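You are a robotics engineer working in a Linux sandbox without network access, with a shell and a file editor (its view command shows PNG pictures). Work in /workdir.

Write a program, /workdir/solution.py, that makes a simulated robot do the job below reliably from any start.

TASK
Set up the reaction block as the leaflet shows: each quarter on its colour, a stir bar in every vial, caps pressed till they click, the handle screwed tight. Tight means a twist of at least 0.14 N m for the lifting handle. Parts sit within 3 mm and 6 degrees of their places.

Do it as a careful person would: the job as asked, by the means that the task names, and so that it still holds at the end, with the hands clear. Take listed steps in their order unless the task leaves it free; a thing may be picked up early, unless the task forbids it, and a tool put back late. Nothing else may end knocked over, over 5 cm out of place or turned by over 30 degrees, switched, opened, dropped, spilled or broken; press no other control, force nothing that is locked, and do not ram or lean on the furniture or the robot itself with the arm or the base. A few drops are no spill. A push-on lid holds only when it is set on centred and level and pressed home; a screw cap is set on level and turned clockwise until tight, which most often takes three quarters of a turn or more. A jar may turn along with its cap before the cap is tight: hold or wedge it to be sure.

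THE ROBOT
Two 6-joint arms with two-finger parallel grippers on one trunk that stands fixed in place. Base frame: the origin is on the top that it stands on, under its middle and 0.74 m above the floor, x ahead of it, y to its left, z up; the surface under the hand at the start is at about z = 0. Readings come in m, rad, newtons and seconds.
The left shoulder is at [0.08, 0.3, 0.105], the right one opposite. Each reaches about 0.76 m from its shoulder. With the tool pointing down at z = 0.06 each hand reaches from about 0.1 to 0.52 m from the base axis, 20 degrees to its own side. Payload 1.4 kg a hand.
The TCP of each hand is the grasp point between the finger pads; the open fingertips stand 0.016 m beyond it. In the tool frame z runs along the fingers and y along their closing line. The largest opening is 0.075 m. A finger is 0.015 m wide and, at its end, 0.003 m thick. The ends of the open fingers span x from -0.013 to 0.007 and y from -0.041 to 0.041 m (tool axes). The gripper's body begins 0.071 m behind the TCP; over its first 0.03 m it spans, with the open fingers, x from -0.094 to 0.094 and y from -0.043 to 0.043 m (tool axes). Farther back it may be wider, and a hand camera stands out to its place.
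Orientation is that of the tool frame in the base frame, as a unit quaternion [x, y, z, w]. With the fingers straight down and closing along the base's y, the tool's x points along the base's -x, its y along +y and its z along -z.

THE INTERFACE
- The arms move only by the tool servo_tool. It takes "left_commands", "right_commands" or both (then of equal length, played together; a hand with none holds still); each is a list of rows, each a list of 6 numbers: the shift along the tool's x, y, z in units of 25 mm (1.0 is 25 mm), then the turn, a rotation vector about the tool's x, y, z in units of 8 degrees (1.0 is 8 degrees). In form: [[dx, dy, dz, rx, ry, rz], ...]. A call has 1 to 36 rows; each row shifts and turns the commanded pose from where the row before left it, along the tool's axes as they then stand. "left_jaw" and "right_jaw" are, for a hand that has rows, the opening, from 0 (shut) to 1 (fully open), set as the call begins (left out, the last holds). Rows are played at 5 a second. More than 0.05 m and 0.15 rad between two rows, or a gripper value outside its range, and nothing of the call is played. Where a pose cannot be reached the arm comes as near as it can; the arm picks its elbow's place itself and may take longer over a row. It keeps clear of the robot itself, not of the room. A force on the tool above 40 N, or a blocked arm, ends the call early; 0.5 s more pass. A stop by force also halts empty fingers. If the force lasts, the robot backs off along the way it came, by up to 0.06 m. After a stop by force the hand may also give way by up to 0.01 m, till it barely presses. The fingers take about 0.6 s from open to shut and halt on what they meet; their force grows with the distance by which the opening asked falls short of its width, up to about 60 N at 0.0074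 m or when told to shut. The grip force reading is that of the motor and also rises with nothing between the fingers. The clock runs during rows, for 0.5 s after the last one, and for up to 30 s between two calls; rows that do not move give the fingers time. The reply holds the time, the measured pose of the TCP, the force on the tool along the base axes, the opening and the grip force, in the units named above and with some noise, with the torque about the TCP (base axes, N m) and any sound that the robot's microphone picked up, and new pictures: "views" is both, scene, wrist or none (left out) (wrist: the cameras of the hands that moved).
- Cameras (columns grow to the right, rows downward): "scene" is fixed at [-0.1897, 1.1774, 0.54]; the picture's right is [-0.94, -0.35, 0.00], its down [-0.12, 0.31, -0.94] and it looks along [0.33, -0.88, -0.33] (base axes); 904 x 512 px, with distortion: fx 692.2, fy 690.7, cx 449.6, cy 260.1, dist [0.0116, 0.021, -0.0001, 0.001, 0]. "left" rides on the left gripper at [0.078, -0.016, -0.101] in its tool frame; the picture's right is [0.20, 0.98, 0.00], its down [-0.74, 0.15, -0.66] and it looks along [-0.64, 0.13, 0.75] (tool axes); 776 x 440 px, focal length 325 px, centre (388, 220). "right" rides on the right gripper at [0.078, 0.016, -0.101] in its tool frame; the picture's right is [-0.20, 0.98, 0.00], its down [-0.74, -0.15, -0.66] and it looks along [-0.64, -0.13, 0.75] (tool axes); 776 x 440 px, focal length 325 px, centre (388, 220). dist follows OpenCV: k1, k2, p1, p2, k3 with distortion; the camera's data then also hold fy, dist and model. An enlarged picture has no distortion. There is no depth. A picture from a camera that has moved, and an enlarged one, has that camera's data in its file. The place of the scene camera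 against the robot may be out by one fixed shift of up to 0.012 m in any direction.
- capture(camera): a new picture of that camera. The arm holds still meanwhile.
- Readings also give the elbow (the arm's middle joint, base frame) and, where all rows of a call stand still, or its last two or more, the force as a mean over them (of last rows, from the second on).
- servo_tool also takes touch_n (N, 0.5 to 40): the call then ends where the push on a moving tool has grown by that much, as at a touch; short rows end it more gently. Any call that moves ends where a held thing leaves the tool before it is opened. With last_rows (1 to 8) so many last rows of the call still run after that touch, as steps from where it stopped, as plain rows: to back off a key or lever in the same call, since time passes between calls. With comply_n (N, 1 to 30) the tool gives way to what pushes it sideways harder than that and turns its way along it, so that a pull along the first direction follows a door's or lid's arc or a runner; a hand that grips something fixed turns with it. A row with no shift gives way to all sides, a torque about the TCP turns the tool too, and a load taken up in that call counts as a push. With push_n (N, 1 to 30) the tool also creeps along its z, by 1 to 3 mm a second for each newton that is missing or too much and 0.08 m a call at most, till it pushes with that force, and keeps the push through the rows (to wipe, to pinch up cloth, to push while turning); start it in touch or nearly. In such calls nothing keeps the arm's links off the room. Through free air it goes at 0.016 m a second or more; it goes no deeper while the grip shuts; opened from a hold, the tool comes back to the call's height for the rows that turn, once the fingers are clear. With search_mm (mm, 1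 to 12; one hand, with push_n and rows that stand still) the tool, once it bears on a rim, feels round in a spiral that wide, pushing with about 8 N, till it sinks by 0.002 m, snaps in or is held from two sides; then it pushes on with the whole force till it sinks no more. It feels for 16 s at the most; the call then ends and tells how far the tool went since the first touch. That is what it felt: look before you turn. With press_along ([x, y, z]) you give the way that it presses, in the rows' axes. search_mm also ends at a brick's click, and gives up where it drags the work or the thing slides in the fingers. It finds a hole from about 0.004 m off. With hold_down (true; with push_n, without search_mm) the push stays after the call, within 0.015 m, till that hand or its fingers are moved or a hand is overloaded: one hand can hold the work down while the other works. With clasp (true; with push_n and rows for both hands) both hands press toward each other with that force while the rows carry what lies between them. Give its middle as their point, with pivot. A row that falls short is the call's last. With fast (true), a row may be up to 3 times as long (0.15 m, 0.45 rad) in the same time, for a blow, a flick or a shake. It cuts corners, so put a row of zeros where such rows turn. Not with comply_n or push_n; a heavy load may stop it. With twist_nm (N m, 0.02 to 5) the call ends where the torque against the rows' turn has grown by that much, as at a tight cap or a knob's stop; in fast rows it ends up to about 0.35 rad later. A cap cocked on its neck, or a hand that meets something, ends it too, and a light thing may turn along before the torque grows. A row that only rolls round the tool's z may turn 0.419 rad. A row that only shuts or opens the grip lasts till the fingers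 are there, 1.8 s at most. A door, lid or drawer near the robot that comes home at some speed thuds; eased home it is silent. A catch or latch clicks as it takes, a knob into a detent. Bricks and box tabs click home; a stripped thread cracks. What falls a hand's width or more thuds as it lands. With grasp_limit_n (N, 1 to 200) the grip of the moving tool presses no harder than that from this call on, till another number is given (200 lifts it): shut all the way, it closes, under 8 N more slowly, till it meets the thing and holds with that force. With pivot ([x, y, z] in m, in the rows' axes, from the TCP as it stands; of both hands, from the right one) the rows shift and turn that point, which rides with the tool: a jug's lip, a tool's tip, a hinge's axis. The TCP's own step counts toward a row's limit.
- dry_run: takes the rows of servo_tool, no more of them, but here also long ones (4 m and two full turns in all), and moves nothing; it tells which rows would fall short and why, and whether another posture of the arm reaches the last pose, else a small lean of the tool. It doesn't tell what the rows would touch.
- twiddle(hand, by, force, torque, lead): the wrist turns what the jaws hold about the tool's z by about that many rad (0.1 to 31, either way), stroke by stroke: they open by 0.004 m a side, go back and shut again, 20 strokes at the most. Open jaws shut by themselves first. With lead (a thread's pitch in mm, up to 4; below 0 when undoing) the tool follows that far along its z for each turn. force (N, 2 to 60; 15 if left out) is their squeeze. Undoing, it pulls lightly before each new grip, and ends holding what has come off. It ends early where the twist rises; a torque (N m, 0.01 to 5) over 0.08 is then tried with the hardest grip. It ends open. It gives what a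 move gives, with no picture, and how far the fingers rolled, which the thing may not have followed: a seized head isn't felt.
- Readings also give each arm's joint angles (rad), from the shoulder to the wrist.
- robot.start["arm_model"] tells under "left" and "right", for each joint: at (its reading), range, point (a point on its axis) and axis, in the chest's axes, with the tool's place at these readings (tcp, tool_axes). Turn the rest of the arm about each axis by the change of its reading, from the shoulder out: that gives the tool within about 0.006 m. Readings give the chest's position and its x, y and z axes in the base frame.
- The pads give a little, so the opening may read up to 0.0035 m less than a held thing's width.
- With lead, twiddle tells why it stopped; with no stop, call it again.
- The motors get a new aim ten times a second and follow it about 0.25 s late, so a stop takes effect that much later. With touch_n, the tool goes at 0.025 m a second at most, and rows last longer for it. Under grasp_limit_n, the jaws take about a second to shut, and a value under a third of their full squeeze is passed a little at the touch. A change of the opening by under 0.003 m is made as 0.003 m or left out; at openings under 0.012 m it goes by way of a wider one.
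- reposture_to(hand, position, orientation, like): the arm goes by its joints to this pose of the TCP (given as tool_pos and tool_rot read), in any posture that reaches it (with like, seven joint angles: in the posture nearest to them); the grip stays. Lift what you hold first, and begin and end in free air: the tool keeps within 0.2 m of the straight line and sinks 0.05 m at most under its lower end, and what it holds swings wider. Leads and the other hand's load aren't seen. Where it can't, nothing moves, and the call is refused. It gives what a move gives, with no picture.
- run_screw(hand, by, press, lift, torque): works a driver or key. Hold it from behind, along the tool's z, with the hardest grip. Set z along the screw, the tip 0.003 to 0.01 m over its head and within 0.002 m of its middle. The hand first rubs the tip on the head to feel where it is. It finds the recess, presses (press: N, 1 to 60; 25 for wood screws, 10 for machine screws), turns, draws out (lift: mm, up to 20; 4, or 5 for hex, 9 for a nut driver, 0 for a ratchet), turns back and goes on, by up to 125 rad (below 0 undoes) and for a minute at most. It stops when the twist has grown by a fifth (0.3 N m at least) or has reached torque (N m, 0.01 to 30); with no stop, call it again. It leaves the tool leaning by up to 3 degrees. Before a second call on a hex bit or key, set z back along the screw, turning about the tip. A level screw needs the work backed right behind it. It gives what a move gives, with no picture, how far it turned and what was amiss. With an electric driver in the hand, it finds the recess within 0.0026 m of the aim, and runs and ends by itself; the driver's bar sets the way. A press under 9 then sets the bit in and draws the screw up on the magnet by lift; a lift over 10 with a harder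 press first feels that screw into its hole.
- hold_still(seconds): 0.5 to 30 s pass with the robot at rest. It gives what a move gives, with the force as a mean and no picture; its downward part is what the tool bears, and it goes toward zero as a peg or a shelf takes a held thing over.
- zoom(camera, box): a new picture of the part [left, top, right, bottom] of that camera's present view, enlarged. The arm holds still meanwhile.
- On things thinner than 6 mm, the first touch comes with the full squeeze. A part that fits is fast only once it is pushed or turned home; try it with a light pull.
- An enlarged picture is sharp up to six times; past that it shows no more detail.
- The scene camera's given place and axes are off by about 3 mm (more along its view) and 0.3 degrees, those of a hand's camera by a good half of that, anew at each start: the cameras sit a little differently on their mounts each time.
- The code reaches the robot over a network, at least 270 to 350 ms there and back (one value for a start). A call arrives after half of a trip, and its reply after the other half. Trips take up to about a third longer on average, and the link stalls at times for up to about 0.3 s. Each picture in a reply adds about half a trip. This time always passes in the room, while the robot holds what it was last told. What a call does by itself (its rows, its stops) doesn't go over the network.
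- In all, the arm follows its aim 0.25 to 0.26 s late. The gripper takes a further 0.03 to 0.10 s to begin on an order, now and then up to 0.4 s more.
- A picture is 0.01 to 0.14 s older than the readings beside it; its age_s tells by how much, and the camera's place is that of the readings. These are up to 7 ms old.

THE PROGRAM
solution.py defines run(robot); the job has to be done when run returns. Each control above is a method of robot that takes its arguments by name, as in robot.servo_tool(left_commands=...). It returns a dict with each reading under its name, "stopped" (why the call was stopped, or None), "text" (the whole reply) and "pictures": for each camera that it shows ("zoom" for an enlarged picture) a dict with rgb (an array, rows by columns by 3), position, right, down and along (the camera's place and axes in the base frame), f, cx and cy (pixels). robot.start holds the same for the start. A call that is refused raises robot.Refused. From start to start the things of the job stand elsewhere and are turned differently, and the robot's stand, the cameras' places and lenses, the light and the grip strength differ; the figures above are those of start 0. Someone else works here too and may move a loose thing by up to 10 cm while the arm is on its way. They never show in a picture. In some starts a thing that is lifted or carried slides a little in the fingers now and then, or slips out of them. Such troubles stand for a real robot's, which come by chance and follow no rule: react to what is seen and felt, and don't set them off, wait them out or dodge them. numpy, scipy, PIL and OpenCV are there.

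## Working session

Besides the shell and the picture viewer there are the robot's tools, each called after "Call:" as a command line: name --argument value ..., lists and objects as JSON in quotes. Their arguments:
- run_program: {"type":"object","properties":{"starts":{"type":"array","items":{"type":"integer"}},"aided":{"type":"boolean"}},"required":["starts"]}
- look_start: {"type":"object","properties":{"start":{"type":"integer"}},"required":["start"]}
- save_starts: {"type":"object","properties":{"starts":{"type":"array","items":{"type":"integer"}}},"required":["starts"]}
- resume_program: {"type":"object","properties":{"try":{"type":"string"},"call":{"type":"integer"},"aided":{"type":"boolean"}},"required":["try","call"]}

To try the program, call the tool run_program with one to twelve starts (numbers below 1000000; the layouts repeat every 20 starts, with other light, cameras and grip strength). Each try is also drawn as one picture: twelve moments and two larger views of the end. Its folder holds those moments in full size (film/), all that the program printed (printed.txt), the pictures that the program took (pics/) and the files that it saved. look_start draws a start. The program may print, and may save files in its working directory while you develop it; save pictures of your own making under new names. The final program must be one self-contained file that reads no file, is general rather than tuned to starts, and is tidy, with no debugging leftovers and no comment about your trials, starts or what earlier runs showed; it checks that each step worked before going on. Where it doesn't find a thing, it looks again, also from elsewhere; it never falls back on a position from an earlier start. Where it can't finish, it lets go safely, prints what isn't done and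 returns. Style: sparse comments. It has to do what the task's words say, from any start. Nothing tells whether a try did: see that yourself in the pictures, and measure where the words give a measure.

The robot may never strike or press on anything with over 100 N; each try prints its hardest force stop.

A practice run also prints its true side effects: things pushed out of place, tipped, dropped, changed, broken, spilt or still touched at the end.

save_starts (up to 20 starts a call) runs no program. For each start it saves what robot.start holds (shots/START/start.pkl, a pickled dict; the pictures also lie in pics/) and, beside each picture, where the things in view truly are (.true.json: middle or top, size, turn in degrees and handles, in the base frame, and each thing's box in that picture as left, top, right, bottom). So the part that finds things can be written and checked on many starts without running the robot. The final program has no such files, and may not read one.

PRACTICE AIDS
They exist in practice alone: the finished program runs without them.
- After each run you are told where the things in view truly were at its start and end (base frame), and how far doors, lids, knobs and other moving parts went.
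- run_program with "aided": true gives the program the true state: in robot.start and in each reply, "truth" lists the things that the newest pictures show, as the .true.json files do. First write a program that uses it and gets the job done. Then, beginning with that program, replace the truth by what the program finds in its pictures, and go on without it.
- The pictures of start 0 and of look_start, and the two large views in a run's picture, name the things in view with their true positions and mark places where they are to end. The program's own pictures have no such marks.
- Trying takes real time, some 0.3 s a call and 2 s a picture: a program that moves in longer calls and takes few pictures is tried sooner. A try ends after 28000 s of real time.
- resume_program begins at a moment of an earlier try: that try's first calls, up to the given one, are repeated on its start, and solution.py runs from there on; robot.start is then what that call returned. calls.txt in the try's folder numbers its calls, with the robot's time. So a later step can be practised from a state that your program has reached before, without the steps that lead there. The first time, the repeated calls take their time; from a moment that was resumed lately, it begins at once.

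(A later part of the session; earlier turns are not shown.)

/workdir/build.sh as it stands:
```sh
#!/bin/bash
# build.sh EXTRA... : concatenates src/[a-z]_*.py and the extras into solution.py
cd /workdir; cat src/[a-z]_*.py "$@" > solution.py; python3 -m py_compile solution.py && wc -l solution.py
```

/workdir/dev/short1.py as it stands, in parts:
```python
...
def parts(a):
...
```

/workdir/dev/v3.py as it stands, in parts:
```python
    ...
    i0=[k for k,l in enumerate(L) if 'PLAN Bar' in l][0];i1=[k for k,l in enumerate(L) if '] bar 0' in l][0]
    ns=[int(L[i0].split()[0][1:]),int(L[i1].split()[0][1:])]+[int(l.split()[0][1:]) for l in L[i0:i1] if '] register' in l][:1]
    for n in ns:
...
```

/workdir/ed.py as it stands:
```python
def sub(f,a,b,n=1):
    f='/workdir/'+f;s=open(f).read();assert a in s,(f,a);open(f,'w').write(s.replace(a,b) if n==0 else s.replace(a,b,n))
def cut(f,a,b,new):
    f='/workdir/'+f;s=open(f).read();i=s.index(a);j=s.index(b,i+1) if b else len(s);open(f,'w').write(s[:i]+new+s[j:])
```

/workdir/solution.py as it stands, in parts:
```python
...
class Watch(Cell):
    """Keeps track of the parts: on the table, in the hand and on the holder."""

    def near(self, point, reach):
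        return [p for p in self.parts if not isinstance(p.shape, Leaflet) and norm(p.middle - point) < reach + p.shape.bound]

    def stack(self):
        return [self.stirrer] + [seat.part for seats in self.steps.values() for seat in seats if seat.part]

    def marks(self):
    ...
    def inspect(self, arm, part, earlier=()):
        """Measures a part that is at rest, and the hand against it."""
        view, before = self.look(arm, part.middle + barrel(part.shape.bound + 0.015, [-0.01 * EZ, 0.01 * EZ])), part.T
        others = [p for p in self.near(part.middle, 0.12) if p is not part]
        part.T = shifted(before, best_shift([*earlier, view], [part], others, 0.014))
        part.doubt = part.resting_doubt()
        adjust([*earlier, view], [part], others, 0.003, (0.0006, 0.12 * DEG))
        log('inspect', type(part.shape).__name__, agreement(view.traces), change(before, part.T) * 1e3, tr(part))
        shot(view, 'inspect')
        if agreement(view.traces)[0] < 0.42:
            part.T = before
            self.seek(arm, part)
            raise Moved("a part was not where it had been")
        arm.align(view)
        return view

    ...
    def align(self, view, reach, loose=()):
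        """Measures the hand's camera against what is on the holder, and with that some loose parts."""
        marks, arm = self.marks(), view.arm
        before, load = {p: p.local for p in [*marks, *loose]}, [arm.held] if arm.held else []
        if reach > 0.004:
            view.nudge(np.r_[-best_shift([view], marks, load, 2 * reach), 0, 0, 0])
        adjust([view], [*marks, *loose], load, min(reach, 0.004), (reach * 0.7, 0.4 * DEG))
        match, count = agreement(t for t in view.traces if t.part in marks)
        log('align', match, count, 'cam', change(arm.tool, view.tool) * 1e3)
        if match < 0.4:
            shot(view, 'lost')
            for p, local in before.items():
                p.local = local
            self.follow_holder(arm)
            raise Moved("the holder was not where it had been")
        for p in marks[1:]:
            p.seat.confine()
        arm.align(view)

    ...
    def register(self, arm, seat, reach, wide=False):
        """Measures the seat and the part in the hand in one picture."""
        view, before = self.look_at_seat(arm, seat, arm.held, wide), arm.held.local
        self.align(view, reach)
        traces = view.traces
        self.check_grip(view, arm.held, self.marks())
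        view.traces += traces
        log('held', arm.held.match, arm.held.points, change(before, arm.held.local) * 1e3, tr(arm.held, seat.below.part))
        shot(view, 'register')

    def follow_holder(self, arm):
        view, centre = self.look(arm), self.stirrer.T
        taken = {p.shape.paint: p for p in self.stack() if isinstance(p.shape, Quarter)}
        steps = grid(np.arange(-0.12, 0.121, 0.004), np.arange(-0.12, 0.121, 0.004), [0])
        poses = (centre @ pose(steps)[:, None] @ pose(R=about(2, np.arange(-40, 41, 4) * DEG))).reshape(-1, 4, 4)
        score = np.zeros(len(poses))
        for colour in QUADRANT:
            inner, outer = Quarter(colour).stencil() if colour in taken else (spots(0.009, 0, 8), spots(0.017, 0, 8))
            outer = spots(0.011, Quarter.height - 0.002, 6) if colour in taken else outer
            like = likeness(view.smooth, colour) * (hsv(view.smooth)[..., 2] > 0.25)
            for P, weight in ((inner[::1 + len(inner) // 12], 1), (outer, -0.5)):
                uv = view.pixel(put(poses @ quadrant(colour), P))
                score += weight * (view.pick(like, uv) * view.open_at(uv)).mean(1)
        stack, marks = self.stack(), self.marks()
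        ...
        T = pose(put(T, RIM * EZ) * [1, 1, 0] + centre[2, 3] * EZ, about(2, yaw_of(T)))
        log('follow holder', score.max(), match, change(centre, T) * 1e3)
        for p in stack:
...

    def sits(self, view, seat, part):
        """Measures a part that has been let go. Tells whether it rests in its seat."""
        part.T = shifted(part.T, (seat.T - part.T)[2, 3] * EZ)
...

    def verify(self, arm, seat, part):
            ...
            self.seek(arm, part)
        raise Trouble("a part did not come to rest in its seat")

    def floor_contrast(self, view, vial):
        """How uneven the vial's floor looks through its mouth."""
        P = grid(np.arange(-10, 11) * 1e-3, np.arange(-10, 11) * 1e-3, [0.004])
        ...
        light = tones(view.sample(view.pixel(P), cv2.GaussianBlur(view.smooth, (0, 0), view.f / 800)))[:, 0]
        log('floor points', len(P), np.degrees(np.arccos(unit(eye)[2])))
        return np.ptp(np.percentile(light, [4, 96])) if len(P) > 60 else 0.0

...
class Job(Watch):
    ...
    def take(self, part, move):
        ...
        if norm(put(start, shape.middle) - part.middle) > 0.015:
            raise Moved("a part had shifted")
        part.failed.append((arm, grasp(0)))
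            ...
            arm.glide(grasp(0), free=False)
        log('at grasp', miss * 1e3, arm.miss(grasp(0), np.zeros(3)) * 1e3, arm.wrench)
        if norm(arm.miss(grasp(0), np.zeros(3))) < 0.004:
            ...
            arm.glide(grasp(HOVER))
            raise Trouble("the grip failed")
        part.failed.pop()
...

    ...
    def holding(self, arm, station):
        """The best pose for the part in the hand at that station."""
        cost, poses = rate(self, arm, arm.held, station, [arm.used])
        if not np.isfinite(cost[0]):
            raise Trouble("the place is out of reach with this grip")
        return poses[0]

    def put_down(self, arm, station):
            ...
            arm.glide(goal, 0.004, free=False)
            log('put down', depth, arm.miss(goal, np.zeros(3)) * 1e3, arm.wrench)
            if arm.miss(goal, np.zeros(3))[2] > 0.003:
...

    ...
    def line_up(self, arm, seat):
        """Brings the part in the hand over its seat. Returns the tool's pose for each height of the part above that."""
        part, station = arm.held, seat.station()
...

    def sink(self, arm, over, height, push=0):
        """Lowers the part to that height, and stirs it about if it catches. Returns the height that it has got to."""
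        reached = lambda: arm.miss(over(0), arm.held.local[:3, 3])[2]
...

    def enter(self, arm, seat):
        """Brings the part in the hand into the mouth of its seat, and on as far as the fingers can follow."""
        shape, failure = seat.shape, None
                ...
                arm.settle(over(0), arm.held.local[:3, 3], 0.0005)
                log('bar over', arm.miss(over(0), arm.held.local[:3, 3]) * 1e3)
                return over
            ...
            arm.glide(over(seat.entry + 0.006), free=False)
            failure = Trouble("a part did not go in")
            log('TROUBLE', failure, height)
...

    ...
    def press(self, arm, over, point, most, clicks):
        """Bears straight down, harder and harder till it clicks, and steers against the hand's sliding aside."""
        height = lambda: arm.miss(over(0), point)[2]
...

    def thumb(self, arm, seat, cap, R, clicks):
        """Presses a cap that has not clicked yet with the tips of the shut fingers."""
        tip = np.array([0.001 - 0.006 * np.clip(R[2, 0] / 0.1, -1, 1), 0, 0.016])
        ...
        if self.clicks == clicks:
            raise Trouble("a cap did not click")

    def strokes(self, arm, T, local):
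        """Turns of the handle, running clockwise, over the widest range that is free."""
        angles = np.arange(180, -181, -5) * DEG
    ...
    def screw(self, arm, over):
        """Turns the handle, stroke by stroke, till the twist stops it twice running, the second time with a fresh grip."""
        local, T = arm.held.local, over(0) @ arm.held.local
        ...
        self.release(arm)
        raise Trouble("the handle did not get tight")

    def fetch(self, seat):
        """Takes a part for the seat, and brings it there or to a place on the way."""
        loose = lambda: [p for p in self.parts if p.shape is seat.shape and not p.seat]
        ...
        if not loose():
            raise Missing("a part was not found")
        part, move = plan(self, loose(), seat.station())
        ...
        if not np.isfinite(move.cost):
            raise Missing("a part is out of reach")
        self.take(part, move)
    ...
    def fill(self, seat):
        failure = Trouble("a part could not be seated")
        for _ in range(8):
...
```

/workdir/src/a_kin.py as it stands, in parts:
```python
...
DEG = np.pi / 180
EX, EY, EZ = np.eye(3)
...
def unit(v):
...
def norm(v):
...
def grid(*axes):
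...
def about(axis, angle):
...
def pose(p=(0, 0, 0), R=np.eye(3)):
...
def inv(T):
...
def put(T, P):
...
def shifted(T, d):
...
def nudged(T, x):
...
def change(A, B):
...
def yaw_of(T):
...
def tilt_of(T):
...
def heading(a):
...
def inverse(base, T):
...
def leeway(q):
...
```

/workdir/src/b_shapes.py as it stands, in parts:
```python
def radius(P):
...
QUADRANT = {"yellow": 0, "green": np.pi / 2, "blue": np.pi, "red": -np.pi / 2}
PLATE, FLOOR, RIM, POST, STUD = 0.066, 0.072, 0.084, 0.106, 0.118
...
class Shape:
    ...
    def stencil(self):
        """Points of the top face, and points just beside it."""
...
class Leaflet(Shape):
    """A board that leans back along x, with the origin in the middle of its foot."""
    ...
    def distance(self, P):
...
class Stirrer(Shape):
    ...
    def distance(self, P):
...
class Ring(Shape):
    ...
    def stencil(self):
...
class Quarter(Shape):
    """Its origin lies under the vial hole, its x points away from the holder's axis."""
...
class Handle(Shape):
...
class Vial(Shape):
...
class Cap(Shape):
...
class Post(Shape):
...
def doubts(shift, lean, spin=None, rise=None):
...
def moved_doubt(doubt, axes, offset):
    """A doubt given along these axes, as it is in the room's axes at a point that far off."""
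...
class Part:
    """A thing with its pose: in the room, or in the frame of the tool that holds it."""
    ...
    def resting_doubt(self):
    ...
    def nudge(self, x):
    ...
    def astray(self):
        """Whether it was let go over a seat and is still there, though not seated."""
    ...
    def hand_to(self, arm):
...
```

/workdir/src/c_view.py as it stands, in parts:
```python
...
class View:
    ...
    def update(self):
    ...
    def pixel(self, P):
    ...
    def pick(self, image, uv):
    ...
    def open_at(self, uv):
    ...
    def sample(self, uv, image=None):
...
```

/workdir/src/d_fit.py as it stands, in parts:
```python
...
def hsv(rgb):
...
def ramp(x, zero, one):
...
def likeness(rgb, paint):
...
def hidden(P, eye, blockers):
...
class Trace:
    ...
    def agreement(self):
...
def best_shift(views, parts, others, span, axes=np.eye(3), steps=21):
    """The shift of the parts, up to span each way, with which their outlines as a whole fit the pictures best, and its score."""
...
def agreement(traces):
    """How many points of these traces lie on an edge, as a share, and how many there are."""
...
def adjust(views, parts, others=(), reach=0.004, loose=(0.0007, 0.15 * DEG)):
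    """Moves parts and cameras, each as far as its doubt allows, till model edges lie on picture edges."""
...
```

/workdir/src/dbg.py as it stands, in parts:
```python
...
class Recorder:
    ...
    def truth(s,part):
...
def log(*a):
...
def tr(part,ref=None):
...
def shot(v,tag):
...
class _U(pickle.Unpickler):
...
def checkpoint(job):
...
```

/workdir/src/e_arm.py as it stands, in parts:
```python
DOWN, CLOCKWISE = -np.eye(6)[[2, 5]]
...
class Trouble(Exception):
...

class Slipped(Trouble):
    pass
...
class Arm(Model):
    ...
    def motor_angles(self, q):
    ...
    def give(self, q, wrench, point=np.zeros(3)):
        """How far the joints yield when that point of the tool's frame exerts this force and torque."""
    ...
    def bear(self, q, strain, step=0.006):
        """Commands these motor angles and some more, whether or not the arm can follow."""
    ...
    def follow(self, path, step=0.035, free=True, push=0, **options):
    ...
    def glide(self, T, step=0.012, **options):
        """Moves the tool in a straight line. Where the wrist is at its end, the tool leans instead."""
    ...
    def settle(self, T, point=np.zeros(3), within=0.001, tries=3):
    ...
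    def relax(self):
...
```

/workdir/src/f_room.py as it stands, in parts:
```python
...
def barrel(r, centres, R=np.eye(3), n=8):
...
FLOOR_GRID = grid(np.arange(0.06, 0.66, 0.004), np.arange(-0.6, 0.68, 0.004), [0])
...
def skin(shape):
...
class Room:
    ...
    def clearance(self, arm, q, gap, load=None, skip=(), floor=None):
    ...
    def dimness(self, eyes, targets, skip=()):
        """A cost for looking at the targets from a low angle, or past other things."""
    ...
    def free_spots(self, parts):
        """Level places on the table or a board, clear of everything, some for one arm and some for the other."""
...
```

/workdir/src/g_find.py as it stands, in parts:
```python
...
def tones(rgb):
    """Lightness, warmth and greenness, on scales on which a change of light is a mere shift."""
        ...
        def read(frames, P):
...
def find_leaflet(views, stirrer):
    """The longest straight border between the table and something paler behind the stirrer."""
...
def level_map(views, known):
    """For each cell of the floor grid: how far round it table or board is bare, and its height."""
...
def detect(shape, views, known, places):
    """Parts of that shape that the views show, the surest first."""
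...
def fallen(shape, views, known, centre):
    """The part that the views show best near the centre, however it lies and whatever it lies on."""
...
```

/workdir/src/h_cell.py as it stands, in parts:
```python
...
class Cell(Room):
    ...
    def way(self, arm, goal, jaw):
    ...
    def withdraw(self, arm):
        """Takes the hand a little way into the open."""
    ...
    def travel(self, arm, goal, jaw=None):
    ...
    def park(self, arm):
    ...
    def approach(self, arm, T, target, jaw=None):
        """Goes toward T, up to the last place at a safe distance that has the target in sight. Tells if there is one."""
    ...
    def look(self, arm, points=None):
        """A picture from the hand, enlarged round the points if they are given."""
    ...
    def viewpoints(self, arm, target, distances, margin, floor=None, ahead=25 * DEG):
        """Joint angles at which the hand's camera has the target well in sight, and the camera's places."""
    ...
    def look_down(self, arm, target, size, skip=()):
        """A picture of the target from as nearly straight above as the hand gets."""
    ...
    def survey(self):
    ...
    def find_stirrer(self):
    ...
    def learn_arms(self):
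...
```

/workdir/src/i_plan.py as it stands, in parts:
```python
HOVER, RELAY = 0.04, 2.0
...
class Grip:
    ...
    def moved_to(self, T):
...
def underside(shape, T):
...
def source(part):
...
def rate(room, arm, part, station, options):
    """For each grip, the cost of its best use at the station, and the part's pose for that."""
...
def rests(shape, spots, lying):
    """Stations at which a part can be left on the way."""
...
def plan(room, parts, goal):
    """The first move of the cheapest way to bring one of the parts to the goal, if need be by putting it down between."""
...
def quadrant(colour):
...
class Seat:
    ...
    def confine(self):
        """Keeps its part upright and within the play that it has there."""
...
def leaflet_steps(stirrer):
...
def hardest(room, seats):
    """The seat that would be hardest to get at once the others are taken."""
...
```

```bash
cd /workdir; cat > src/j_job.py <<'EOF'
class Moved(Trouble):
    pass


class Hopeless(Exception):
    pass


class Watch(Cell):
    """Keeps track of the parts: on the table, in the hand and on the holder."""

    def near(self, point, reach):
        return [p for p in self.parts if not isinstance(p.shape, Leaflet) and norm(p.middle - point) < reach + p.shape.bound]

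    def stack(self):
        return [self.stirrer] + [seat.part for seats in self.steps.values() for seat in seats if seat.part]

    def marks(self):
        return [p for p in self.stack() if not isinstance(p.shape, Bar)]

    def places(self, centre=None, reach=9):
        P = FLOOR_GRID + 0.003 * EZ
        P = P[(P[:, 0] > 0.09) & (radius(P - (0 if centre is None else centre)) < reach)]
        return P[self.distance(P[:, None] + 0.01 * EZ, [p for p in self.parts[2:] if not p.seat], -1) > 0.004]

    def take_stock(self, views):
        places = self.places()
        for shape in self.shapes:
            missing = shape.count - sum(p.shape is shape for p in self.parts)
            if missing:
                self.parts += detect(shape, views, [p for p in self.parts if not isinstance(p.shape, Leaflet)], places)[:missing]

    def inspect(self, arm, part, earlier=()):
        """Measures a part that is at rest, and the hand against it."""
        view, before = self.look(arm, part.middle + barrel(part.shape.bound + 0.015, [-0.01 * EZ, 0.01 * EZ])), part.T
        others = [p for p in self.near(part.middle, 0.12) if p is not part]
        part.T = shifted(before, best_shift([*earlier, view], [part], others, 0.014)[0])
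        part.doubt = part.resting_doubt()
        adjust([*earlier, view], [part], others, 0.003, (0.0006, 0.12 * DEG))
        log('inspect', type(part.shape).__name__, *agreement(view.traces), change(before, part.T) * 1e3, tr(part))
        shot(view, 'inspect')
        if agreement(view.traces)[0] < 0.42:
            part.T = before
            self.seek(arm, part)
            raise Moved("a part was not where it had been")
        arm.align(view)
        return view

    def seek(self, arm, part, fell=False):
        """Looks for a part round where it was last seen. One that is not found is struck off the list."""
        views, centre, found = [self.look(arm)], part.middle * [1, 1, 0], None
        others = [p for p in self.near(centre, 0.3) if p is not part]
        for k in range(3):
            q, eyes = self.viewpoints(arm, centre, (0.26, 0.3, 0.34), 0.025, 0.11)
            novelty = norm(eyes[:, None] - [v.eye for v in views]).min(1).clip(0, 0.1) - 0.03 * self.dimness(eyes, centre + 0.03 * EZ, [part])
            for goal in q[np.argsort(0.02 * norm(q - arm.angles) - novelty)[:3]]:
                with contextlib.suppress(Trouble):
                    self.travel(arm, goal)
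                    views.append(self.look(arm))
                    break
            if not fell or part.shape.paint == "label":
                found = next(iter(detect(part.shape, views, others, self.places(centre, 0.14))), None)
            if k and not found and part.shape.paint != "label":
                found = fallen(part.shape, views, others, centre)
            log('seek', k, found and (found.middle, np.degrees(tilt_of(found.T)), round(found.match, 2)), REC.truth(found or part))
            shot(views[-1], 'seek')
            if found:
                part.T = found.T
                return True
        self.parts.remove(part)
        return False

    def doubt_grip(self, part, loose=1):
        tool, sway = part.holder.tool, min(part.shape.sway * loose, 6 * DEG)
        doubt = np.diag(np.array([0.002 * loose, 0.001, 0.003 * loose, sway / 2, sway, sway / 2]) ** 2)
        part.doubt = moved_doubt(doubt, tool[:3, :3], part.T[:3, 3] - put(tool, 0.008 * EZ))

    def check_grip(self, view, part, others=()):
        """Measures the part in the hand. If it fits badly, tries whether it has slid and turned between the pads."""
        if isinstance(part.shape, Bar):
            part.match = part.points = 0
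            return
        start, arm = part.local, part.holder
        self.doubt_grip(part)
        adjust([view], [part], others, 0.003)
        best = part.match * part.points * 1.15 + 2, part.match, part.local if part.match > 0.4 else start, part.gripped
        if part.match < 0.66 and part.points > 15:
            tries = []
            for angle in np.array([0, -5, 5, -10, 10, -16, 16, -23, 23, -30, 30]) * DEG:
                part.local = pose(0.008 * EZ, about(1, angle)) @ pose(-0.008 * EZ) @ start
                part.T = shifted(part.T, best_shift([view], [part], others, 0.009, arm.tool[:3, [0, 2]].T)[0])
                part.gripped = part.local
                self.doubt_grip(part, 2)
                adjust([view], [part], others, 0.002)
                tries.append(round(part.match, 2))
                if part.match > max(0.6, best[1] + 0.03 + 0.1 * abs(angle)) and part.match * part.points > best[0]:
                    best = part.match * part.points * 0.9, part.match, part.local, part.local
            log('SLID?', tries, best[1], change(start, best[2]) * 1e3)
        _, part.match, part.local, part.gripped = best
        arm.used = arm.used.moved_to(inv(part.local))

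    def align(self, view, reach, loose=()):
        """Measures the hand's camera against what is on the holder, and with that some loose parts."""
        marks, arm = self.marks(), view.arm
        before, load = {p: p.local for p in [*marks, *loose]}, [arm.held] if arm.held else []
        if reach > 0.004:
            view.nudge(np.r_[-best_shift([view], marks, load, 2 * reach)[0], 0, 0, 0])
        adjust([view], [*marks, *loose], load, min(reach, 0.004), (reach * 0.7, 0.4 * DEG))
        match, count = agreement(t for t in view.traces if t.part in marks)
        log('align', match, count, 'cam', change(arm.tool, view.tool) * 1e3)
        if match < 0.4:
            shot(view, 'lost')
            for p, local in before.items():
                p.local = local
            self.follow_holder(arm)
            raise Moved("the holder was not where it had been")
        for p in marks[1:]:
            p.seat.confine()
        arm.align(view)

    def look_at_seat(self, arm, seat, part, wide=False):
        if wide or seat.below.part is self.stirrer:
            around = put(self.stirrer.T, RIM * EZ) + barrel(0.08, [0 * EZ])
        else:
            around = put(seat.T, seat.entry * EZ) + barrel(0.045, [0 * EZ])
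        return self.look(arm, np.vstack([around, put(part.T, skin(part.shape))]))

    def register(self, arm, seat, reach, wide=False):
        """Measures the seat and the part in the hand in one picture."""
        view, before = self.look_at_seat(arm, seat, arm.held, wide), arm.held.local
        self.align(view, reach)
        traces = view.traces
        self.check_grip(view, arm.held, self.marks())
        view.traces = view.traces + traces
        log('held', arm.held.match, arm.held.points, change(before, arm.held.local) * 1e3, tr(arm.held, seat.below.part))
        shot(view, 'register')

    def follow_holder(self, arm):
        """Looks whether the stirrer has been pushed, and if so where to."""
        centre, stack, marks, load = self.stirrer.T, self.stack(), self.marks(), [arm.held] if arm.held else []
        arm.drift, before, fits = np.zeros(6), {p: p.T for p in stack}, []
        self.withdraw(arm)
        view = self.look_down(arm, put(centre, RIM * EZ), 0.2, stack)
        for T in (centre, holder_guess(view, centre, [p.shape.paint for p in stack])):
            view.update()
            cam = view.cam
            for p in stack:
                p.T = T @ inv(centre) @ before[p]
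            view.nudge(np.r_[-best_shift([view], marks, load, 0.012)[0], 0, 0, 0])
            adjust([view], marks, load, 0.004, (0.005, 1.5 * DEG))
            fits.append((agreement(view.traces)[0] + 0.08 * (T is centre), cam @ inv(view.cam) @ self.stirrer.T))
        match, T = max(fits, key=lambda fit: fit[0])
        T = pose(put(T, RIM * EZ) * [1, 1, 0] + centre[2, 3] * EZ, about(2, yaw_of(T)))
        log('follow holder', [round(f[0], 2) for f in fits], change(centre, T) * 1e3)
        shot(view, 'follow')
        for p in stack:
            p.T = (T @ inv(centre) if match > 0.58 else np.eye(4)) @ before[p]

    def sits(self, view, seat, part):
        """Measures a part that has been let go. Tells whether it rests in its seat."""
        start, fits = shifted(part.T, (seat.T - part.T)[2, 3] * EZ), []
        part.T, part.doubt = start, doubts(0.0015, 2.5 * DEG, part.shape.spin, 0.003)
        self.align(view, 0.004, [part])
        fits.append((part.match + 0.08, part.points, part.T))
        for lean in [0 * EZ, *heading(np.arange(4) * np.pi / 2) * 5 * DEG] if part.match < 0.8 else []:
            part.T, part.doubt = nudged(start, np.r_[0.004 * EZ, lean]), doubts(0.003, 5 * DEG, part.shape.spin, 0.003)
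            adjust([view], [part], self.marks(), 0.003, (0.0002, 0.05 * DEG))
            fits.append((part.match, part.points, part.T))
        part.match, part.points, part.T = max(fits, key=lambda fit: fit[0])
        off = inv(seat.T) @ part.T
        log('verify', off[:3, 3] * 1e3, np.degrees([tilt_of(off), yaw_of(off)]), [round(f[0], 2) for f in fits], part.points, REC.truth(part))
        shot(view, 'verify')
        low, level = (0.002, 3 * DEG) if isinstance(part.shape, (Ring, Quarter)) else (0.003, 5.5 * DEG)
        return part.match > 0.5 and part.points > 20 and off[2, 3] < low and tilt_of(off) < level and radius(off[:3, 3]) < 0.003

    def verify(self, arm, seat, part):
        if self.sits(self.look_at_seat(arm, seat, part), seat, part):
            return
        if self.sits(self.look_down(arm, put(seat.T, seat.entry * EZ), part.shape.bound + 0.03, [part]), seat, part):
            return
        if part.match < 0.5:
            self.seek(arm, part, True)
        raise Trouble("a part did not come to rest in its seat")

    def floor_contrast(self, view, vial):
        """How uneven the vial's floor looks through its mouth."""
        P = grid(np.arange(-10, 11) * 1e-3, np.arange(-10, 11) * 1e-3, [0.004])
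        eye = put(inv(vial.T), view.eye)
        P = put(vial.T, P[(radius(P) < 0.0095) & (radius(P + (eye - P) * (Vial.height - 0.004) / eye[2]) < 0.0115)])
        P = P[view.open_at(view.pixel(P)) & ~hidden(P, view.eye, [(p.shape, p.T) for p in self.marks() if isinstance(p.shape, Handle)])]
        light = tones(view.sample(view.pixel(P), cv2.GaussianBlur(view.smooth, (0, 0), view.f / 800)))[:, 0]
        log('floor points', len(P), np.degrees(np.arccos(unit(eye)[2])))
        return np.ptp(np.percentile(light, [4, 96])) if len(P) > 60 else 0.0

    def verify_bar(self, arm, seat, part):
        """Looks into the vial, and round about if it seems empty."""
        vial = seat.below.part
        part.T = vial.T @ pose(0.005 * EZ)
        view = self.look_down(arm, part.middle, 0.04, [vial, part])
        self.align(view, 0.005)
        contrast = self.floor_contrast(view, vial)
        log('bar', contrast, REC.truth(part))
        shot(view, 'bar')
        if contrast < 0.2:
            if self.seek(arm, part, True):
                raise Trouble("a stir bar missed its vial")
            self.parts.append(part)


class Job(Watch):
    def prepare(self):
        self.survey()
        self.find_stirrer()
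        self.learn_arms()
        self.parts.append(find_leaflet(self.views, self.stirrer) or Part(Leaflet(), pose(self.stirrer.T[:3, 3] + 0.14 * EX)))
        self.steps = leaflet_steps(self.stirrer)
        shapes = dict.fromkeys(seat.shape for seats in self.steps.values() for seat in seats)
        self.shapes = sorted(shapes, key=lambda shape: (shape.paint == "label", isinstance(shape, (Probe, Bar))))
        self.take_stock(self.views)
        self.level = level_map(self.views, [p for p in self.parts if p.shape.paint != "label" and p is not self.parts[1]])
        for part in self.parts:
            if isinstance(part.shape, (Probe, Handle)):
                self.fixtures.append(Part(Post(0.006, 0.03 if isinstance(part.shape, Probe) else 0.014), pose(part.T[:3, 3])))
            log('found', type(part.shape).__name__, part.middle * 1e3, np.degrees(tilt_of(part.T)))
        self.ground = 0.012

    def take(self, part, move):
        arm, grip, shape, tcp = move.arm, move.grip, part.shape, np.zeros(3)
        arm.drift, start, twist, rise = np.zeros(6), part.middle, inv(part.T) @ move.source, source(part).rise
        grasp = lambda back: shifted(part.T @ twist @ grip.T, (part.T @ twist)[:3, :3] @ grip.back * back)
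        arm.aim = grasp(0)
        views = [self.inspect(arm, part)] if self.approach(arm, grasp(HOVER), part.middle, grip.opening) else []
        self.travel(arm, inverse(arm.base, grasp(HOVER)), grip.opening)
        self.inspect(arm, part, views)
        if norm(start - part.middle) > 0.015:
            raise Moved("a part had shifted")
        arm.glide(grasp(0.022))
        arm.settle(grasp(0.022), within=0.0015)
        arm.glide(grasp(0), 0.008, free=False)
        miss = arm.miss(grasp(0), tcp)
        if norm(miss) < 0.006:
            arm.settle(grasp(0), within=0.0016, tries=2)
        off = put(inv(arm.tool), grasp(0)[:3, 3])
        log('at grasp', miss * 1e3, arm.miss(grasp(0), tcp) * 1e3, arm.wrench)
        if norm(off) < 0.004:
            arm.grip(0, grasp_limit_n=shape.squeeze)
            log('gap', arm.gap, grip.width)
        if not -0.0045 < arm.gap - grip.width < 0.003:
            arm.grip(grip.opening)
            arm.glide(grasp(HOVER))
            raise Trouble("the grip failed")
        part.T = arm.tool @ pose(off * [1, 0, 1]) @ inv(grip.T)
        part.hand_to(arm)
        arm.held, arm.held_gap, arm.used, part.tried = part, arm.gap, grip, None
        arm.glide(shifted(arm.tool, rise * (part.T[:3, 2] if isinstance(shape, Probe) and part.T[2, 2] > 0.9 else EZ)))

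    def release(self, arm):
        part, grip = arm.held, arm.used
        back = part.T[:3, :3] @ grip.back
        part.hand_to(None)
        arm.held = None
        arm.grip(grip.opening)
        arm.glide(shifted(arm.tool, back * HOVER))

    def holding(self, arm, station):
        """The best pose for the part in the hand at that station."""
        cost, poses = rate(self, arm, arm.held, station, [arm.used])
        if not np.isfinite(cost[0]):
            raise Trouble("the place is out of reach with this grip")
        arm.aim = poses[0] @ arm.used.T
        return poses[0]

    def weigh_up(self, arm):
        view = self.look(arm, arm.held.middle + barrel(arm.held.shape.bound + 0.015, [-0.01 * EZ, 0.01 * EZ]))
        self.check_grip(view, arm.held, [p for p in self.near(arm.held.middle, 0.1) if p is not arm.held])
        log('in hand', arm.held.match, arm.held.points, tr(arm.held))
        shot(view, 'in hand')

    def put_down(self, arm, station):
        part, T = arm.held, self.holding(arm, station)
        self.travel(arm, inverse(arm.base, shifted(T, station.rise * EZ) @ inv(part.local)))
        self.weigh_up(arm)
        T = self.holding(arm, station)
        self.travel(arm, inverse(arm.base, shifted(T, station.rise * EZ) @ inv(part.local)))
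        arm.glide(shifted(T, 0.008 * EZ) @ inv(part.local))
        for depth in (0.003, 0.006, 0.009):
            goal = shifted(T, -depth * EZ) @ inv(part.local)
            arm.glide(goal, 0.004, free=False)
            log('put down', depth, arm.miss(goal, np.zeros(3)) * 1e3, arm.wrench)
            if arm.miss(goal, np.zeros(3))[2] > 0.003:
                break
        arm.relax()
        self.release(arm)

    def empty(self, arm):
        """Puts down what the hand holds."""
        part = arm.held
        spots = self.free_spots([part])
        stations = rests(part.shape, spots, False) + rests(part.shape, spots, True) * (not isinstance(part.shape, Bar))
        costs = [rate(self, arm, part, s, [arm.used])[0][0] + 9 * (s.poses[0, 2, 2] < 0.5) for s in stations]
        if not np.isfinite(min(costs, default=np.inf)):
            raise Trouble("there is no place to put a part down")
        self.put_down(arm, stations[np.argmin(costs)])

    def recover(self, arm):
        """Looks for the part that the hand has lost."""
        part = arm.held
        part.hand_to(None)
        arm.held = None
        log('LOST', type(part.shape).__name__, part.middle * 1e3)
        part.T = shifted(part.T, min(0, 0.003 - underside(part.shape, part.T)) * EZ)
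        arm.grip(arm.used.opening)
        self.withdraw(arm)
        self.seek(arm, part, True)

    def line_up(self, arm, seat):
        """Brings the part in the hand over its seat. Returns the tool's pose for each height of the part above that."""
        part, station = arm.held, seat.station()
        spin = pose(part.shape.bias * EX) @ inv(seat.T) @ (self.first_stroke if isinstance(seat.shape, Handle) else self.holding)(arm, station)
        over = lambda height: shifted(seat.T @ spin, height * EZ) @ inv(part.local)
        planned = over(station.rise)
        if self.approach(arm, planned, put(self.stirrer.T, RIM * EZ)):
            self.register(arm, seat, 0.006, True)
        for k, height in enumerate([station.rise] + [seat.entry + 0.004] * 3):
            if norm(change(planned, over(station.rise)) / np.repeat([0.012, 7 * DEG], 3)) > 1:
                raise Moved("the part slid in the fingers")
            if not k:
                self.travel(arm, inverse(arm.base, over(height)))
            arm.settle(over(height), part.local[:3, 3], 0.0015, 2)
            before = arm.miss(over(height), part.local[:3, 3])
            self.register(arm, seat, 0.002 if k else 0.005)
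            miss = arm.miss(over(height), part.local[:3, 3])
            log('line up', k, miss * 1e3, np.degrees(change(arm.tool, over(height))[3:]))
            if k and norm(miss - before) < 0.001:
                break
        arm.settle(over(height), part.local[:3, 3], 0.0007, 5)
        return over

    def sink(self, arm, over, height, push=0):
        """Lowers the part to that height, and stirs it about if it catches. Returns the height that it has got to."""
        reached = lambda: arm.miss(over(0), arm.held.local[:3, 3])[2]
        arm.glide(over(height), 0.005, free=False, push=push)
        for size in (0.0015, 0.003):
            log('sink', height, arm.miss(over(0), arm.held.local[:3, 3]) * 1e3, arm.wrench)
            if reached() > height + 0.003:
                ring = heading(np.arange(13) * np.pi / 4) * size * ramp(np.arange(13), 12, 9)[:, None]
                path = inverse(arm.base, np.array([shifted(over(reached()), d) for d in ring]))
                arm.follow(path, 0.004, free=False, push=min((reached() - height) / 0.003, 2.5))
                arm.glide(over(height), 0.005, free=False, push=push)
            else:
                break
        return reached()

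    def enter(self, arm, seat):
        """Brings the part in the hand into the mouth of its seat, and on as far as the fingers can follow."""
        shape, part, inside = seat.shape, arm.held, seat.entry - 0.003
        for attempt in range(9 if isinstance(shape, (Handle, Probe)) else 4):
            try:
                over = self.line_up(arm, seat)
            except Moved as moved:
                log('TROUBLE', moved)
                continue
            if isinstance(shape, Bar):
                arm.settle(over(0), part.local[:3, 3])
                log('bar over', arm.miss(over(0), part.local[:3, 3]) * 1e3)
                return over
            height = self.sink(arm, over, max(seat.entry - shape.lead, arm.used.early))
            if arm.used.early + 0.002 < height < inside and shape.fall:
                height = self.sink(arm, over, arm.used.early, 0.7)
            if height < min(inside, shape.fall or 1):
                return over
            log('TROUBLE not in', height)
            arm.glide(over(seat.station().rise), free=False)
            if attempt:
                arm.failed.append(arm.aim)
                self.withdraw(arm)
                self.weigh_up(arm)
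        raise Trouble("a part did not go in")

    def insert(self, arm, seat):
        part, clicks = arm.held, self.clicks
        over = self.enter(arm, seat)
        axes, part.tried = over(0)[:3, :3], seat
        if isinstance(part.shape, Cap):
            self.press(arm, over, part.local[:3, 3], HELD_PRESS, clicks)
        elif isinstance(part.shape, Handle):
            self.screw(arm, over)
        elif not isinstance(part.shape, Bar):
            arm.relax()
        self.release(arm)
        if isinstance(part.shape, Cap):
            self.thumb(arm, seat, part, axes, clicks)
        elif isinstance(part.shape, Bar):
            self.verify_bar(arm, seat, part)
        elif not isinstance(part.shape, Handle):
            self.verify(arm, seat, part)
        part.seat, seat.part = seat, part
        if not isinstance(part.shape, Bar):
            seat.confine()

    def press(self, arm, over, point, most, clicks):
        """Bears straight down, harder and harder till it clicks, and steers against the hand's sliding aside."""
        height = lambda: arm.miss(over(0), point)[2]
        steer = np.zeros(6)
        for force in (f for f in (4, 7, 10, 13, 16, 20, 24, 28) if f <= most):
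            if self.clicks > clicks or height() < -0.009:
                break
            q = inverse(arm.base, over(height()))
            arm.bear(arm.motor_angles(q), arm.give(q, force * DOWN, point) + force * steer)
            steer += 0.6 * (inverse(arm.base, over(height())) - arm.angles) / max(force, 6)
            log('press', force, arm.miss(over(0), point) * 1e3, np.degrees(change(over(0), arm.tool)[3:]), arm.wrench, arm.gap)
        arm.relax()

    def thumb(self, arm, seat, cap, axes, clicks):
        """Presses a cap that has not clicked yet with the tips of the shut fingers."""
        tip = np.array([0.001 - 0.006 * np.clip(axes[2, 0] / 0.1, -1, 1), 0, 0.016])
        over = lambda height: pose(put(cap.T, Cap.height * EZ) + height * EZ - axes @ tip, axes)
        for _ in range(3):
            if self.clicks > clicks:
                return
            self.verify(arm, seat, cap)
            self.travel(arm, inverse(arm.base, over(0.012)))
            arm.grip(0, grasp_limit_n=10)
            arm.settle(over(0.004), tip)
            arm.glide(over(0), 0.004, free=False)
            self.press(arm, over, tip, 28, clicks)
            arm.glide(shifted(over(0), -0.03 * axes[:, 2]), free=False)
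            arm.grip(0.045)
        if self.clicks == clicks:
            raise Trouble("a cap did not click")

    def strokes(self, arm, T, local):
        """Turns of the handle, running clockwise, over the widest range that is free."""
        angles = np.arange(180, -181, -5) * DEG
        tools = T @ pose(R=about(2, angles)) @ inv(local)
        q = inverse(arm.base, tools)
        good = (arm.leeway(q) > 0.04) & (abs(q[:, 4]) < 0.7)
        good[good] = self.clearance(arm, q[good], arm.used.opening, skip=[arm.held]) > 0.004
        runs = [list(run) for ok, run in itertools.groupby(range(len(q)), good.__getitem__) if ok]
        return angles[min(runs, key=lambda run: abs(np.array(run) - 36).min())] if runs else angles[36:37]

    def first_stroke(self, arm, station):
        T = self.holding(arm, station)
        angles = self.strokes(arm, T, arm.held.local)
        station.poses = T @ pose(R=about(2, angles[angles < max(61 * DEG, angles[-1] + DEG)][:6]))
        return self.holding(arm, station)

    def screw(self, arm, over):
        """Turns the handle, stroke by stroke, till the twist stops it twice running, the second time with a fresh grip."""
        local, T = arm.held.local, over(0) @ arm.held.local
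        angles = self.strokes(arm, T, local)
        turned = lambda: yaw_of(inv(T) @ arm.held.T)
        path = lambda angles: inverse(arm.base, shifted(T, 0.002 * EZ) @ pose(R=about(2, angles)) @ inv(local))
        stroke, total, stalls = angles[angles < max(1e-3, angles[-1] + DEG)][:28], 0, 0
        log('strokes', np.degrees(angles[[0, -1]]), arm.held.T[:3, 3] * 1e3)
        while total < 50 and stalls < 5:
            arm.follow(path(stroke), 0.012 if stalls else 0.025, free=False, push=1, twist_nm=0.2)
            gain = stroke[0] - turned()
            stalls = ((stalls if gain < 20 * DEG else 0) + 1) * ("torque" in (arm.stopped or ""))
            total += max(gain, 0.3)
            log('stroke', total / 2 / np.pi, np.degrees(gain), (arm.held.T - T)[:3, 3] * 1e3, arm.wrench, arm.gap)
            if stalls > 1 and total > 5 * np.pi:
                return arm.relax()
            stroke = angles[max(0, abs(angles).argmin() - 8):][:28]
            arm.grip(arm.used.opening)
            arm.follow(path(np.linspace(turned(), stroke[0], 20)))
            arm.grip(0, grasp_limit_n=Handle.squeeze)
        self.release(arm)
        raise Hopeless("the handle jammed on its thread") if stalls else Trouble("the handle did not get tight")

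    def fetch(self, seat):
        """Takes a part for the seat, and brings it there or to a place on the way."""
        loose = lambda: [p for p in self.parts if p.shape is seat.shape and not p.seat]
        if not loose():
            self.survey()
            self.take_stock(self.views)
        if not loose():
            raise Hopeless("a part was not found")
        part, move = plan(self, [p for p in loose() if p.astray()] or loose(), seat.station())
        log('PLAN', type(seat.shape).__name__, seat.shape.paint, move.cost, move.arm.name, part.middle * 1e3, 'tilt', np.degrees(np.arccos(-move.grip.T[2, 2])),
            '' if move.station.final else 'relay', move.station.poses[0][:3, 3] * 1e3)
        if not np.isfinite(move.cost):
            raise Hopeless("a part is out of reach")
        self.take(part, move)
        if move.station.final:
            self.insert(move.arm, seat)
        else:
            self.put_down(move.arm, move.station)

    def fill(self, seat):
        failure = "a part could not be seated"
        for _ in range(12):
            holding = [arm for arm in self.arms if arm.held]
            try:
                try:
                    self.empty(*holding) if holding else self.fetch(seat)
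                except Slipped:
                    self.recover(*[arm for arm in self.arms if arm.held])
            except Trouble as trouble:
                failure = trouble
                log('TROUBLE', trouble)
                for arm in self.arms:
                    if arm.aim is not None and not isinstance(trouble, Moved):
                        arm.failed.append(arm.aim)
            for arm in self.arms:
                arm.aim = None
            if seat.part:
                return
        raise Hopeless(failure)

    def work(self):
        self.prepare()
        for name, seats in self.steps.items():
            while any(s.part is None for s in seats):
                checkpoint(self)
                self.fill(hardest(self, [s for s in seats if s.part is None]))
        for arm in self.arms:
            self.park(arm)


HELD_PRESS = 20
EOF
cat > /tmp/e4.py <<'EOF'
import sys; sys.path.insert(0,'/workdir')
from ed import *
open('/workdir/src/g_find.py','a').write('''def holder_guess(view, centre, paints):
    """The pose near the centre at which the holder's dots, or the quarters on them, fit their colours best."""
    span = np.arange(-0.12, 0.121, 0.004)
    poses = (centre @ pose(grid(span, span, [0]))[:, None] @ pose(R=about(2, np.arange(-40, 41, 4) * DEG))).reshape(-1, 4, 4)
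    score = np.zeros(len(poses))
    for colour in QUADRANT:
        inner, outer = spots(0.009, 0, 8), spots(0.017, 0, 8)
        if colour in paints:
            inner, outer = Quarter(colour).stencil()[0], spots(0.011, Quarter.height - 0.002, 6)
        like = likeness(view.smooth, colour) * (hsv(view.smooth)[..., 2] > 0.25)
        for P, weight in ((inner[::1 + len(inner) // 12], 1), (outer, -0.5)):
            uv = view.pixel(put(poses @ quadrant(colour), P))
            score += weight * (view.pick(like, uv) * view.open_at(uv)).mean(1)
    return poses[score.argmax()]


''')
EOF
python3 /tmp/e4.py
cat > dev/x_run.py <<'EOF'
def dev_work(c,order):
    c.prepare()
    for name in order:
        seats=c.steps[name];done=[]
        while True:
            todo=[s for s in seats if s.part is None and s not in done and s.below.part is not None][:9]
            if not todo or len(done)>=order[name]: break
            checkpoint(c)
            s=hardest(c,todo);done.append(s)
            try: c.fill(s)
            except Hopeless as t:
                log('GIVEUP',name,t)
                for a in c.arms:
                    if a.held: c.release(a)
                for p in c.parts:
                    if p.astray() and not p.seat: p.seat=s;s.part=p
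    for a in c.arms: c.park(a)
def run(robot):
    robot=Recorder(robot);R=open('/workdir/dev/resume.txt').read().split()
    try:
        if R:
            c=_U(open(R[0],'rb')).load();robot.n=int(R[0][-8:-4]);c.prepare=lambda:None;globals()['checkpoint']=lambda job:None
        else: c=Job(robot)
        dev_work(c,{'insulating ring':1,'quarters':4,'lifting handle':1,'vials':4,'stir bars':4,'caps':4,'temperature probe':1});log('DONE')
    except Exception: log(traceback.format_exc());print('FAILED')
EOF
python3 - <<'EOF'
import sys; sys.path.insert(0,'/workdir')
from ed import *
sub('src/dbg.py',"            s.n+=1\n","            s.n+=1\n            if s.clock>2100: raise RuntimeError('too long')\n")
EOF
./build.sh src/dbg.py dev/x_run.py; cd dev; (python3 plan1.py 0 1 2 3 4 5 6 7 8 9 > /tmp/p0.txt 2>&1 & python3 plan1.py 10 11 12 13 14 15 16 17 18 19 > /tmp/p1.txt 2>&1; wait); cat /tmp/p0.txt /tmp/p1.txt
```

```text
2347 solution.py
Still running in the background as job /tmp/bash_jobs.1000/07e02f491bd5 (pid 7211).
```

```bash
cd /workdir; python3 - <<'EOF'
import sys; sys.path.insert(0,'/workdir')
from ed import *
sub('src/e_arm.py','class Slipped(Trouble):','class Slipped(Exception):')
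cut('src/j_job.py','''            try:
                over = self.line_up''','''    def insert(''','''            try:
                over = self.line_up(arm, seat)
                if self.lower(arm, seat, over):
                    return over
                arm.glide(over(seat.station().rise), free=False)
                if attempt:
                    raise Trouble("a part caught on its seat")
            except Moved as moved:
                log('TROUBLE', moved)
            except Trouble as trouble:
                log('TROUBLE', trouble)
                arm.failed.append(arm.aim)
                self.withdraw(arm)
                self.weigh_up(arm)
        raise Trouble("a part did not go in")

''')
sub('src/j_job.py','''    def enter(self, arm, seat):
        """Brings the part in the hand into the mouth of its seat, and on as far as the fingers can follow."""
        shape, part, inside = seat.shape, arm.held, seat.entry - 0.003
        for attempt in range(9 if isinstance(shape, (Handle, Probe)) else 4):''','''    def lower(self, arm, seat, over):
        """Brings the part into the mouth of its seat, and on as far as the fingers can follow. Tells whether it is in."""
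        shape, early, inside = seat.shape, arm.used.early, seat.entry - 0.003
        if isinstance(shape, Bar):
            arm.settle(over(0), arm.held.local[:3, 3])
            log('bar over', arm.miss(over(0), arm.held.local[:3, 3]) * 1e3)
            return norm(arm.miss(over(0), arm.held.local[:3, 3])) < 0.003
        height = self.sink(arm, over, max(seat.entry - shape.lead, early))
        if early + 0.002 < height < inside and shape.fall:
            height = self.sink(arm, over, early, 0.7)
        log('lowered', height)
        return height < min(inside, shape.fall or 1)

    def enter(self, arm, seat):
        for attempt in range(9 if isinstance(seat.shape, (Handle, Probe)) else 4):''')
sub('src/j_job.py','''0.025, 0.11)
            novelty''','''0.025, 0.11)
            if not len(q):
                break
            novelty''')
EOF
cat /tmp/p0.txt /tmp/p1.txt
```

```text
 0 |ri l1.8 |qu l1.2 l2.6 l1.8 l4.2l |ha l0.5 |vi l1.7 r1.4 r0.9 r1.1 |ba l1.6 r1.5 r1.4 r1.3 |ca l0.9 r2.2 r2.2 INF |pr r0.7 t66
 1 |ri l1.8 |qu l3.0 l2.3 l1.9 l4.1l |ha l0.6 |vi l1.5 l1.1 r1.7 r0.9 |ba l1.4 r2.0 l1.2 r1.1 |ca l2.6 r3.5 r3.0l r1.4 |pr l0.8 t59
 2 |ri l1.8 |qu l1.1 l1.7 l1.8 l1.7 |ha l0.5 |vi l2.1 l1.7 r1.8 r0.9 |ba l1.2 l1.2 r1.9 r1.2 |ca l1.7 l1.5 l1.0 r1.4 |pr l0.5 t56
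 3 |ri l1.8 |qu l0.9 l2.1 l1.8 l4.2l |ha l0.5 |vi l1.3 r1.7 r3.3 l7.0lr |ba l1.1 l1.2 r1.1 r2.2 |ca l1.9 r2.8 r2.4 r0.9 |pr l0.9 t109
 4 |ri l1.8 |qu l3.0 l2.7 l1.9 l4.1l |ha l0.6 |vi r2.8 r1.5 r1.4 r4.8l |ba l1.3 r1.9 r1.0 r1.9 |ca l2.6 r2.8 r2.4 r0.9 |pr r0.9 t77
 5 |ri l1.8 |qu l1.1 l1.3 l4.1l l4.3l |ha l0.7 |vi l2.4 r1.7 r1.6 r4.7l |ba l1.2 r1.9 r2.0 r1.0 |ca l2.7 r2.9l r2.5 r1.6 |pr r1.1 t68
 6 |ri l1.8 |qu l0.9 l1.9 l4.2l l1.8 |ha l0.7 |vi l2.4 r1.6 r1.4 r0.9 |ba l1.4 l1.2 r1.9 r1.0 |ca l2.5 l1.8 r2.6 r1.0 |pr l0.9 t55
 7 |ri l1.8 |qu l1.5 l1.9 l2.0 l1.8 |ha l0.6 |vi l1.8 l1.2 r1.5 r0.9 |ba l1.6 l1.2 r1.7 r1.2 |ca l3.3 r3.0l r2.5 r1.4 |pr l0.8 t61
 8 |ri l1.8 |qu l1.3 l1.7 l1.9 l1.7 |ha l0.5 |vi l2.4 l1.2 r1.7 r0.9 |ba l1.3 l1.2 r2.0 r1.1 |ca l2.4 r3.0 l2.2 r1.3 |pr l0.8 t48
10 |ri l1.8 |qu l0.8 l1.7 l1.9 l1.7 |ha l0.5 |vi l2.3 l2.3 r3.8 r4.8l |ba l1.6 l1.2 l2.1 r1.3 |ca l2.8 l1.7 l2.2 r2.0 |pr l0.7 t74
11 |ri l1.8 |qu l0.9 l2.7 l4.2l l1.7 |ha l0.5 |vi l1.9 r1.4 r1.3 r3.5 |ba l1.3 r1.3 l1.2 r1.1 |ca l2.7 r2.9l r2.3 r1.0 |pr l0.8 t73
12 |ri l1.8 |qu l1.0 l1.7 l1.8 l1.8 |ha l0.7 |vi l2.4 r2.2 r1.4 r4.5l |ba l1.4 l1.2 r1.9 r1.0 |ca l2.7 r3.0l r2.7 r1.1 |pr l0.8 t72
13 |ri l1.8 |qu l1.0 l1.6 l2.0 l1.8 |ha l0.5 |vi l1.7 l1.7 r1.8 r0.9 |ba l1.7 l1.2 r1.9 r1.2 |ca l2.6 l1.1 r2.9 r1.4 |pr l0.7 t55
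14 |ri l1.8 |qu l1.1 l1.5 l4.1l l1.8 |ha l0.6 |vi l2.3 l1.2 r0.9 r1.0 |ba l1.3 r1.1 r1.4 r1.4 |ca l2.8 r2.5 r2.2 r0.9 |pr l0.5 t62
15 |ri l1.8 |qu l1.1 r1.3 l1.9 l1.8 |ha l0.6 |vi l1.5 r1.4 r1.2 r5.3r |ba l1.9 r1.5 r1.7 r1.2 |ca l1.0 r2.2 r1.7 r0.9 |pr r0.7 t80
16 |ri l1.9 |qu l1.2 l1.7 l1.8 l1.7 |ha l0.5 |vi l1.6 r2.0 r2.5 l5.4l |ba l1.4 l1.2 r2.0 r1.2 |ca l2.5 l2.6 l2.6 r1.3 |pr l0.8 t66
17 |ri l1.8 |qu l3.5l l2.8 l1.8 l1.8 |ha l0.5 |vi l2.0 r1.4 r0.9 r2.6 |ba l1.3 r0.9 r0.9 r0.8 |ca r2.2 l0.9 r1.5 r1.0 |pr r0.6 t60
18 |ri l1.9 |qu l1.1 l1.3 l1.9 l1.7 |ha l0.5 |vi l1.8 l1.2 r2.2 r1.1 |ba l1.5 l1.2 l2.1 r1.3 |ca l2.7 r3.6l r3.0l r1.9 |pr l0.6 t50
```

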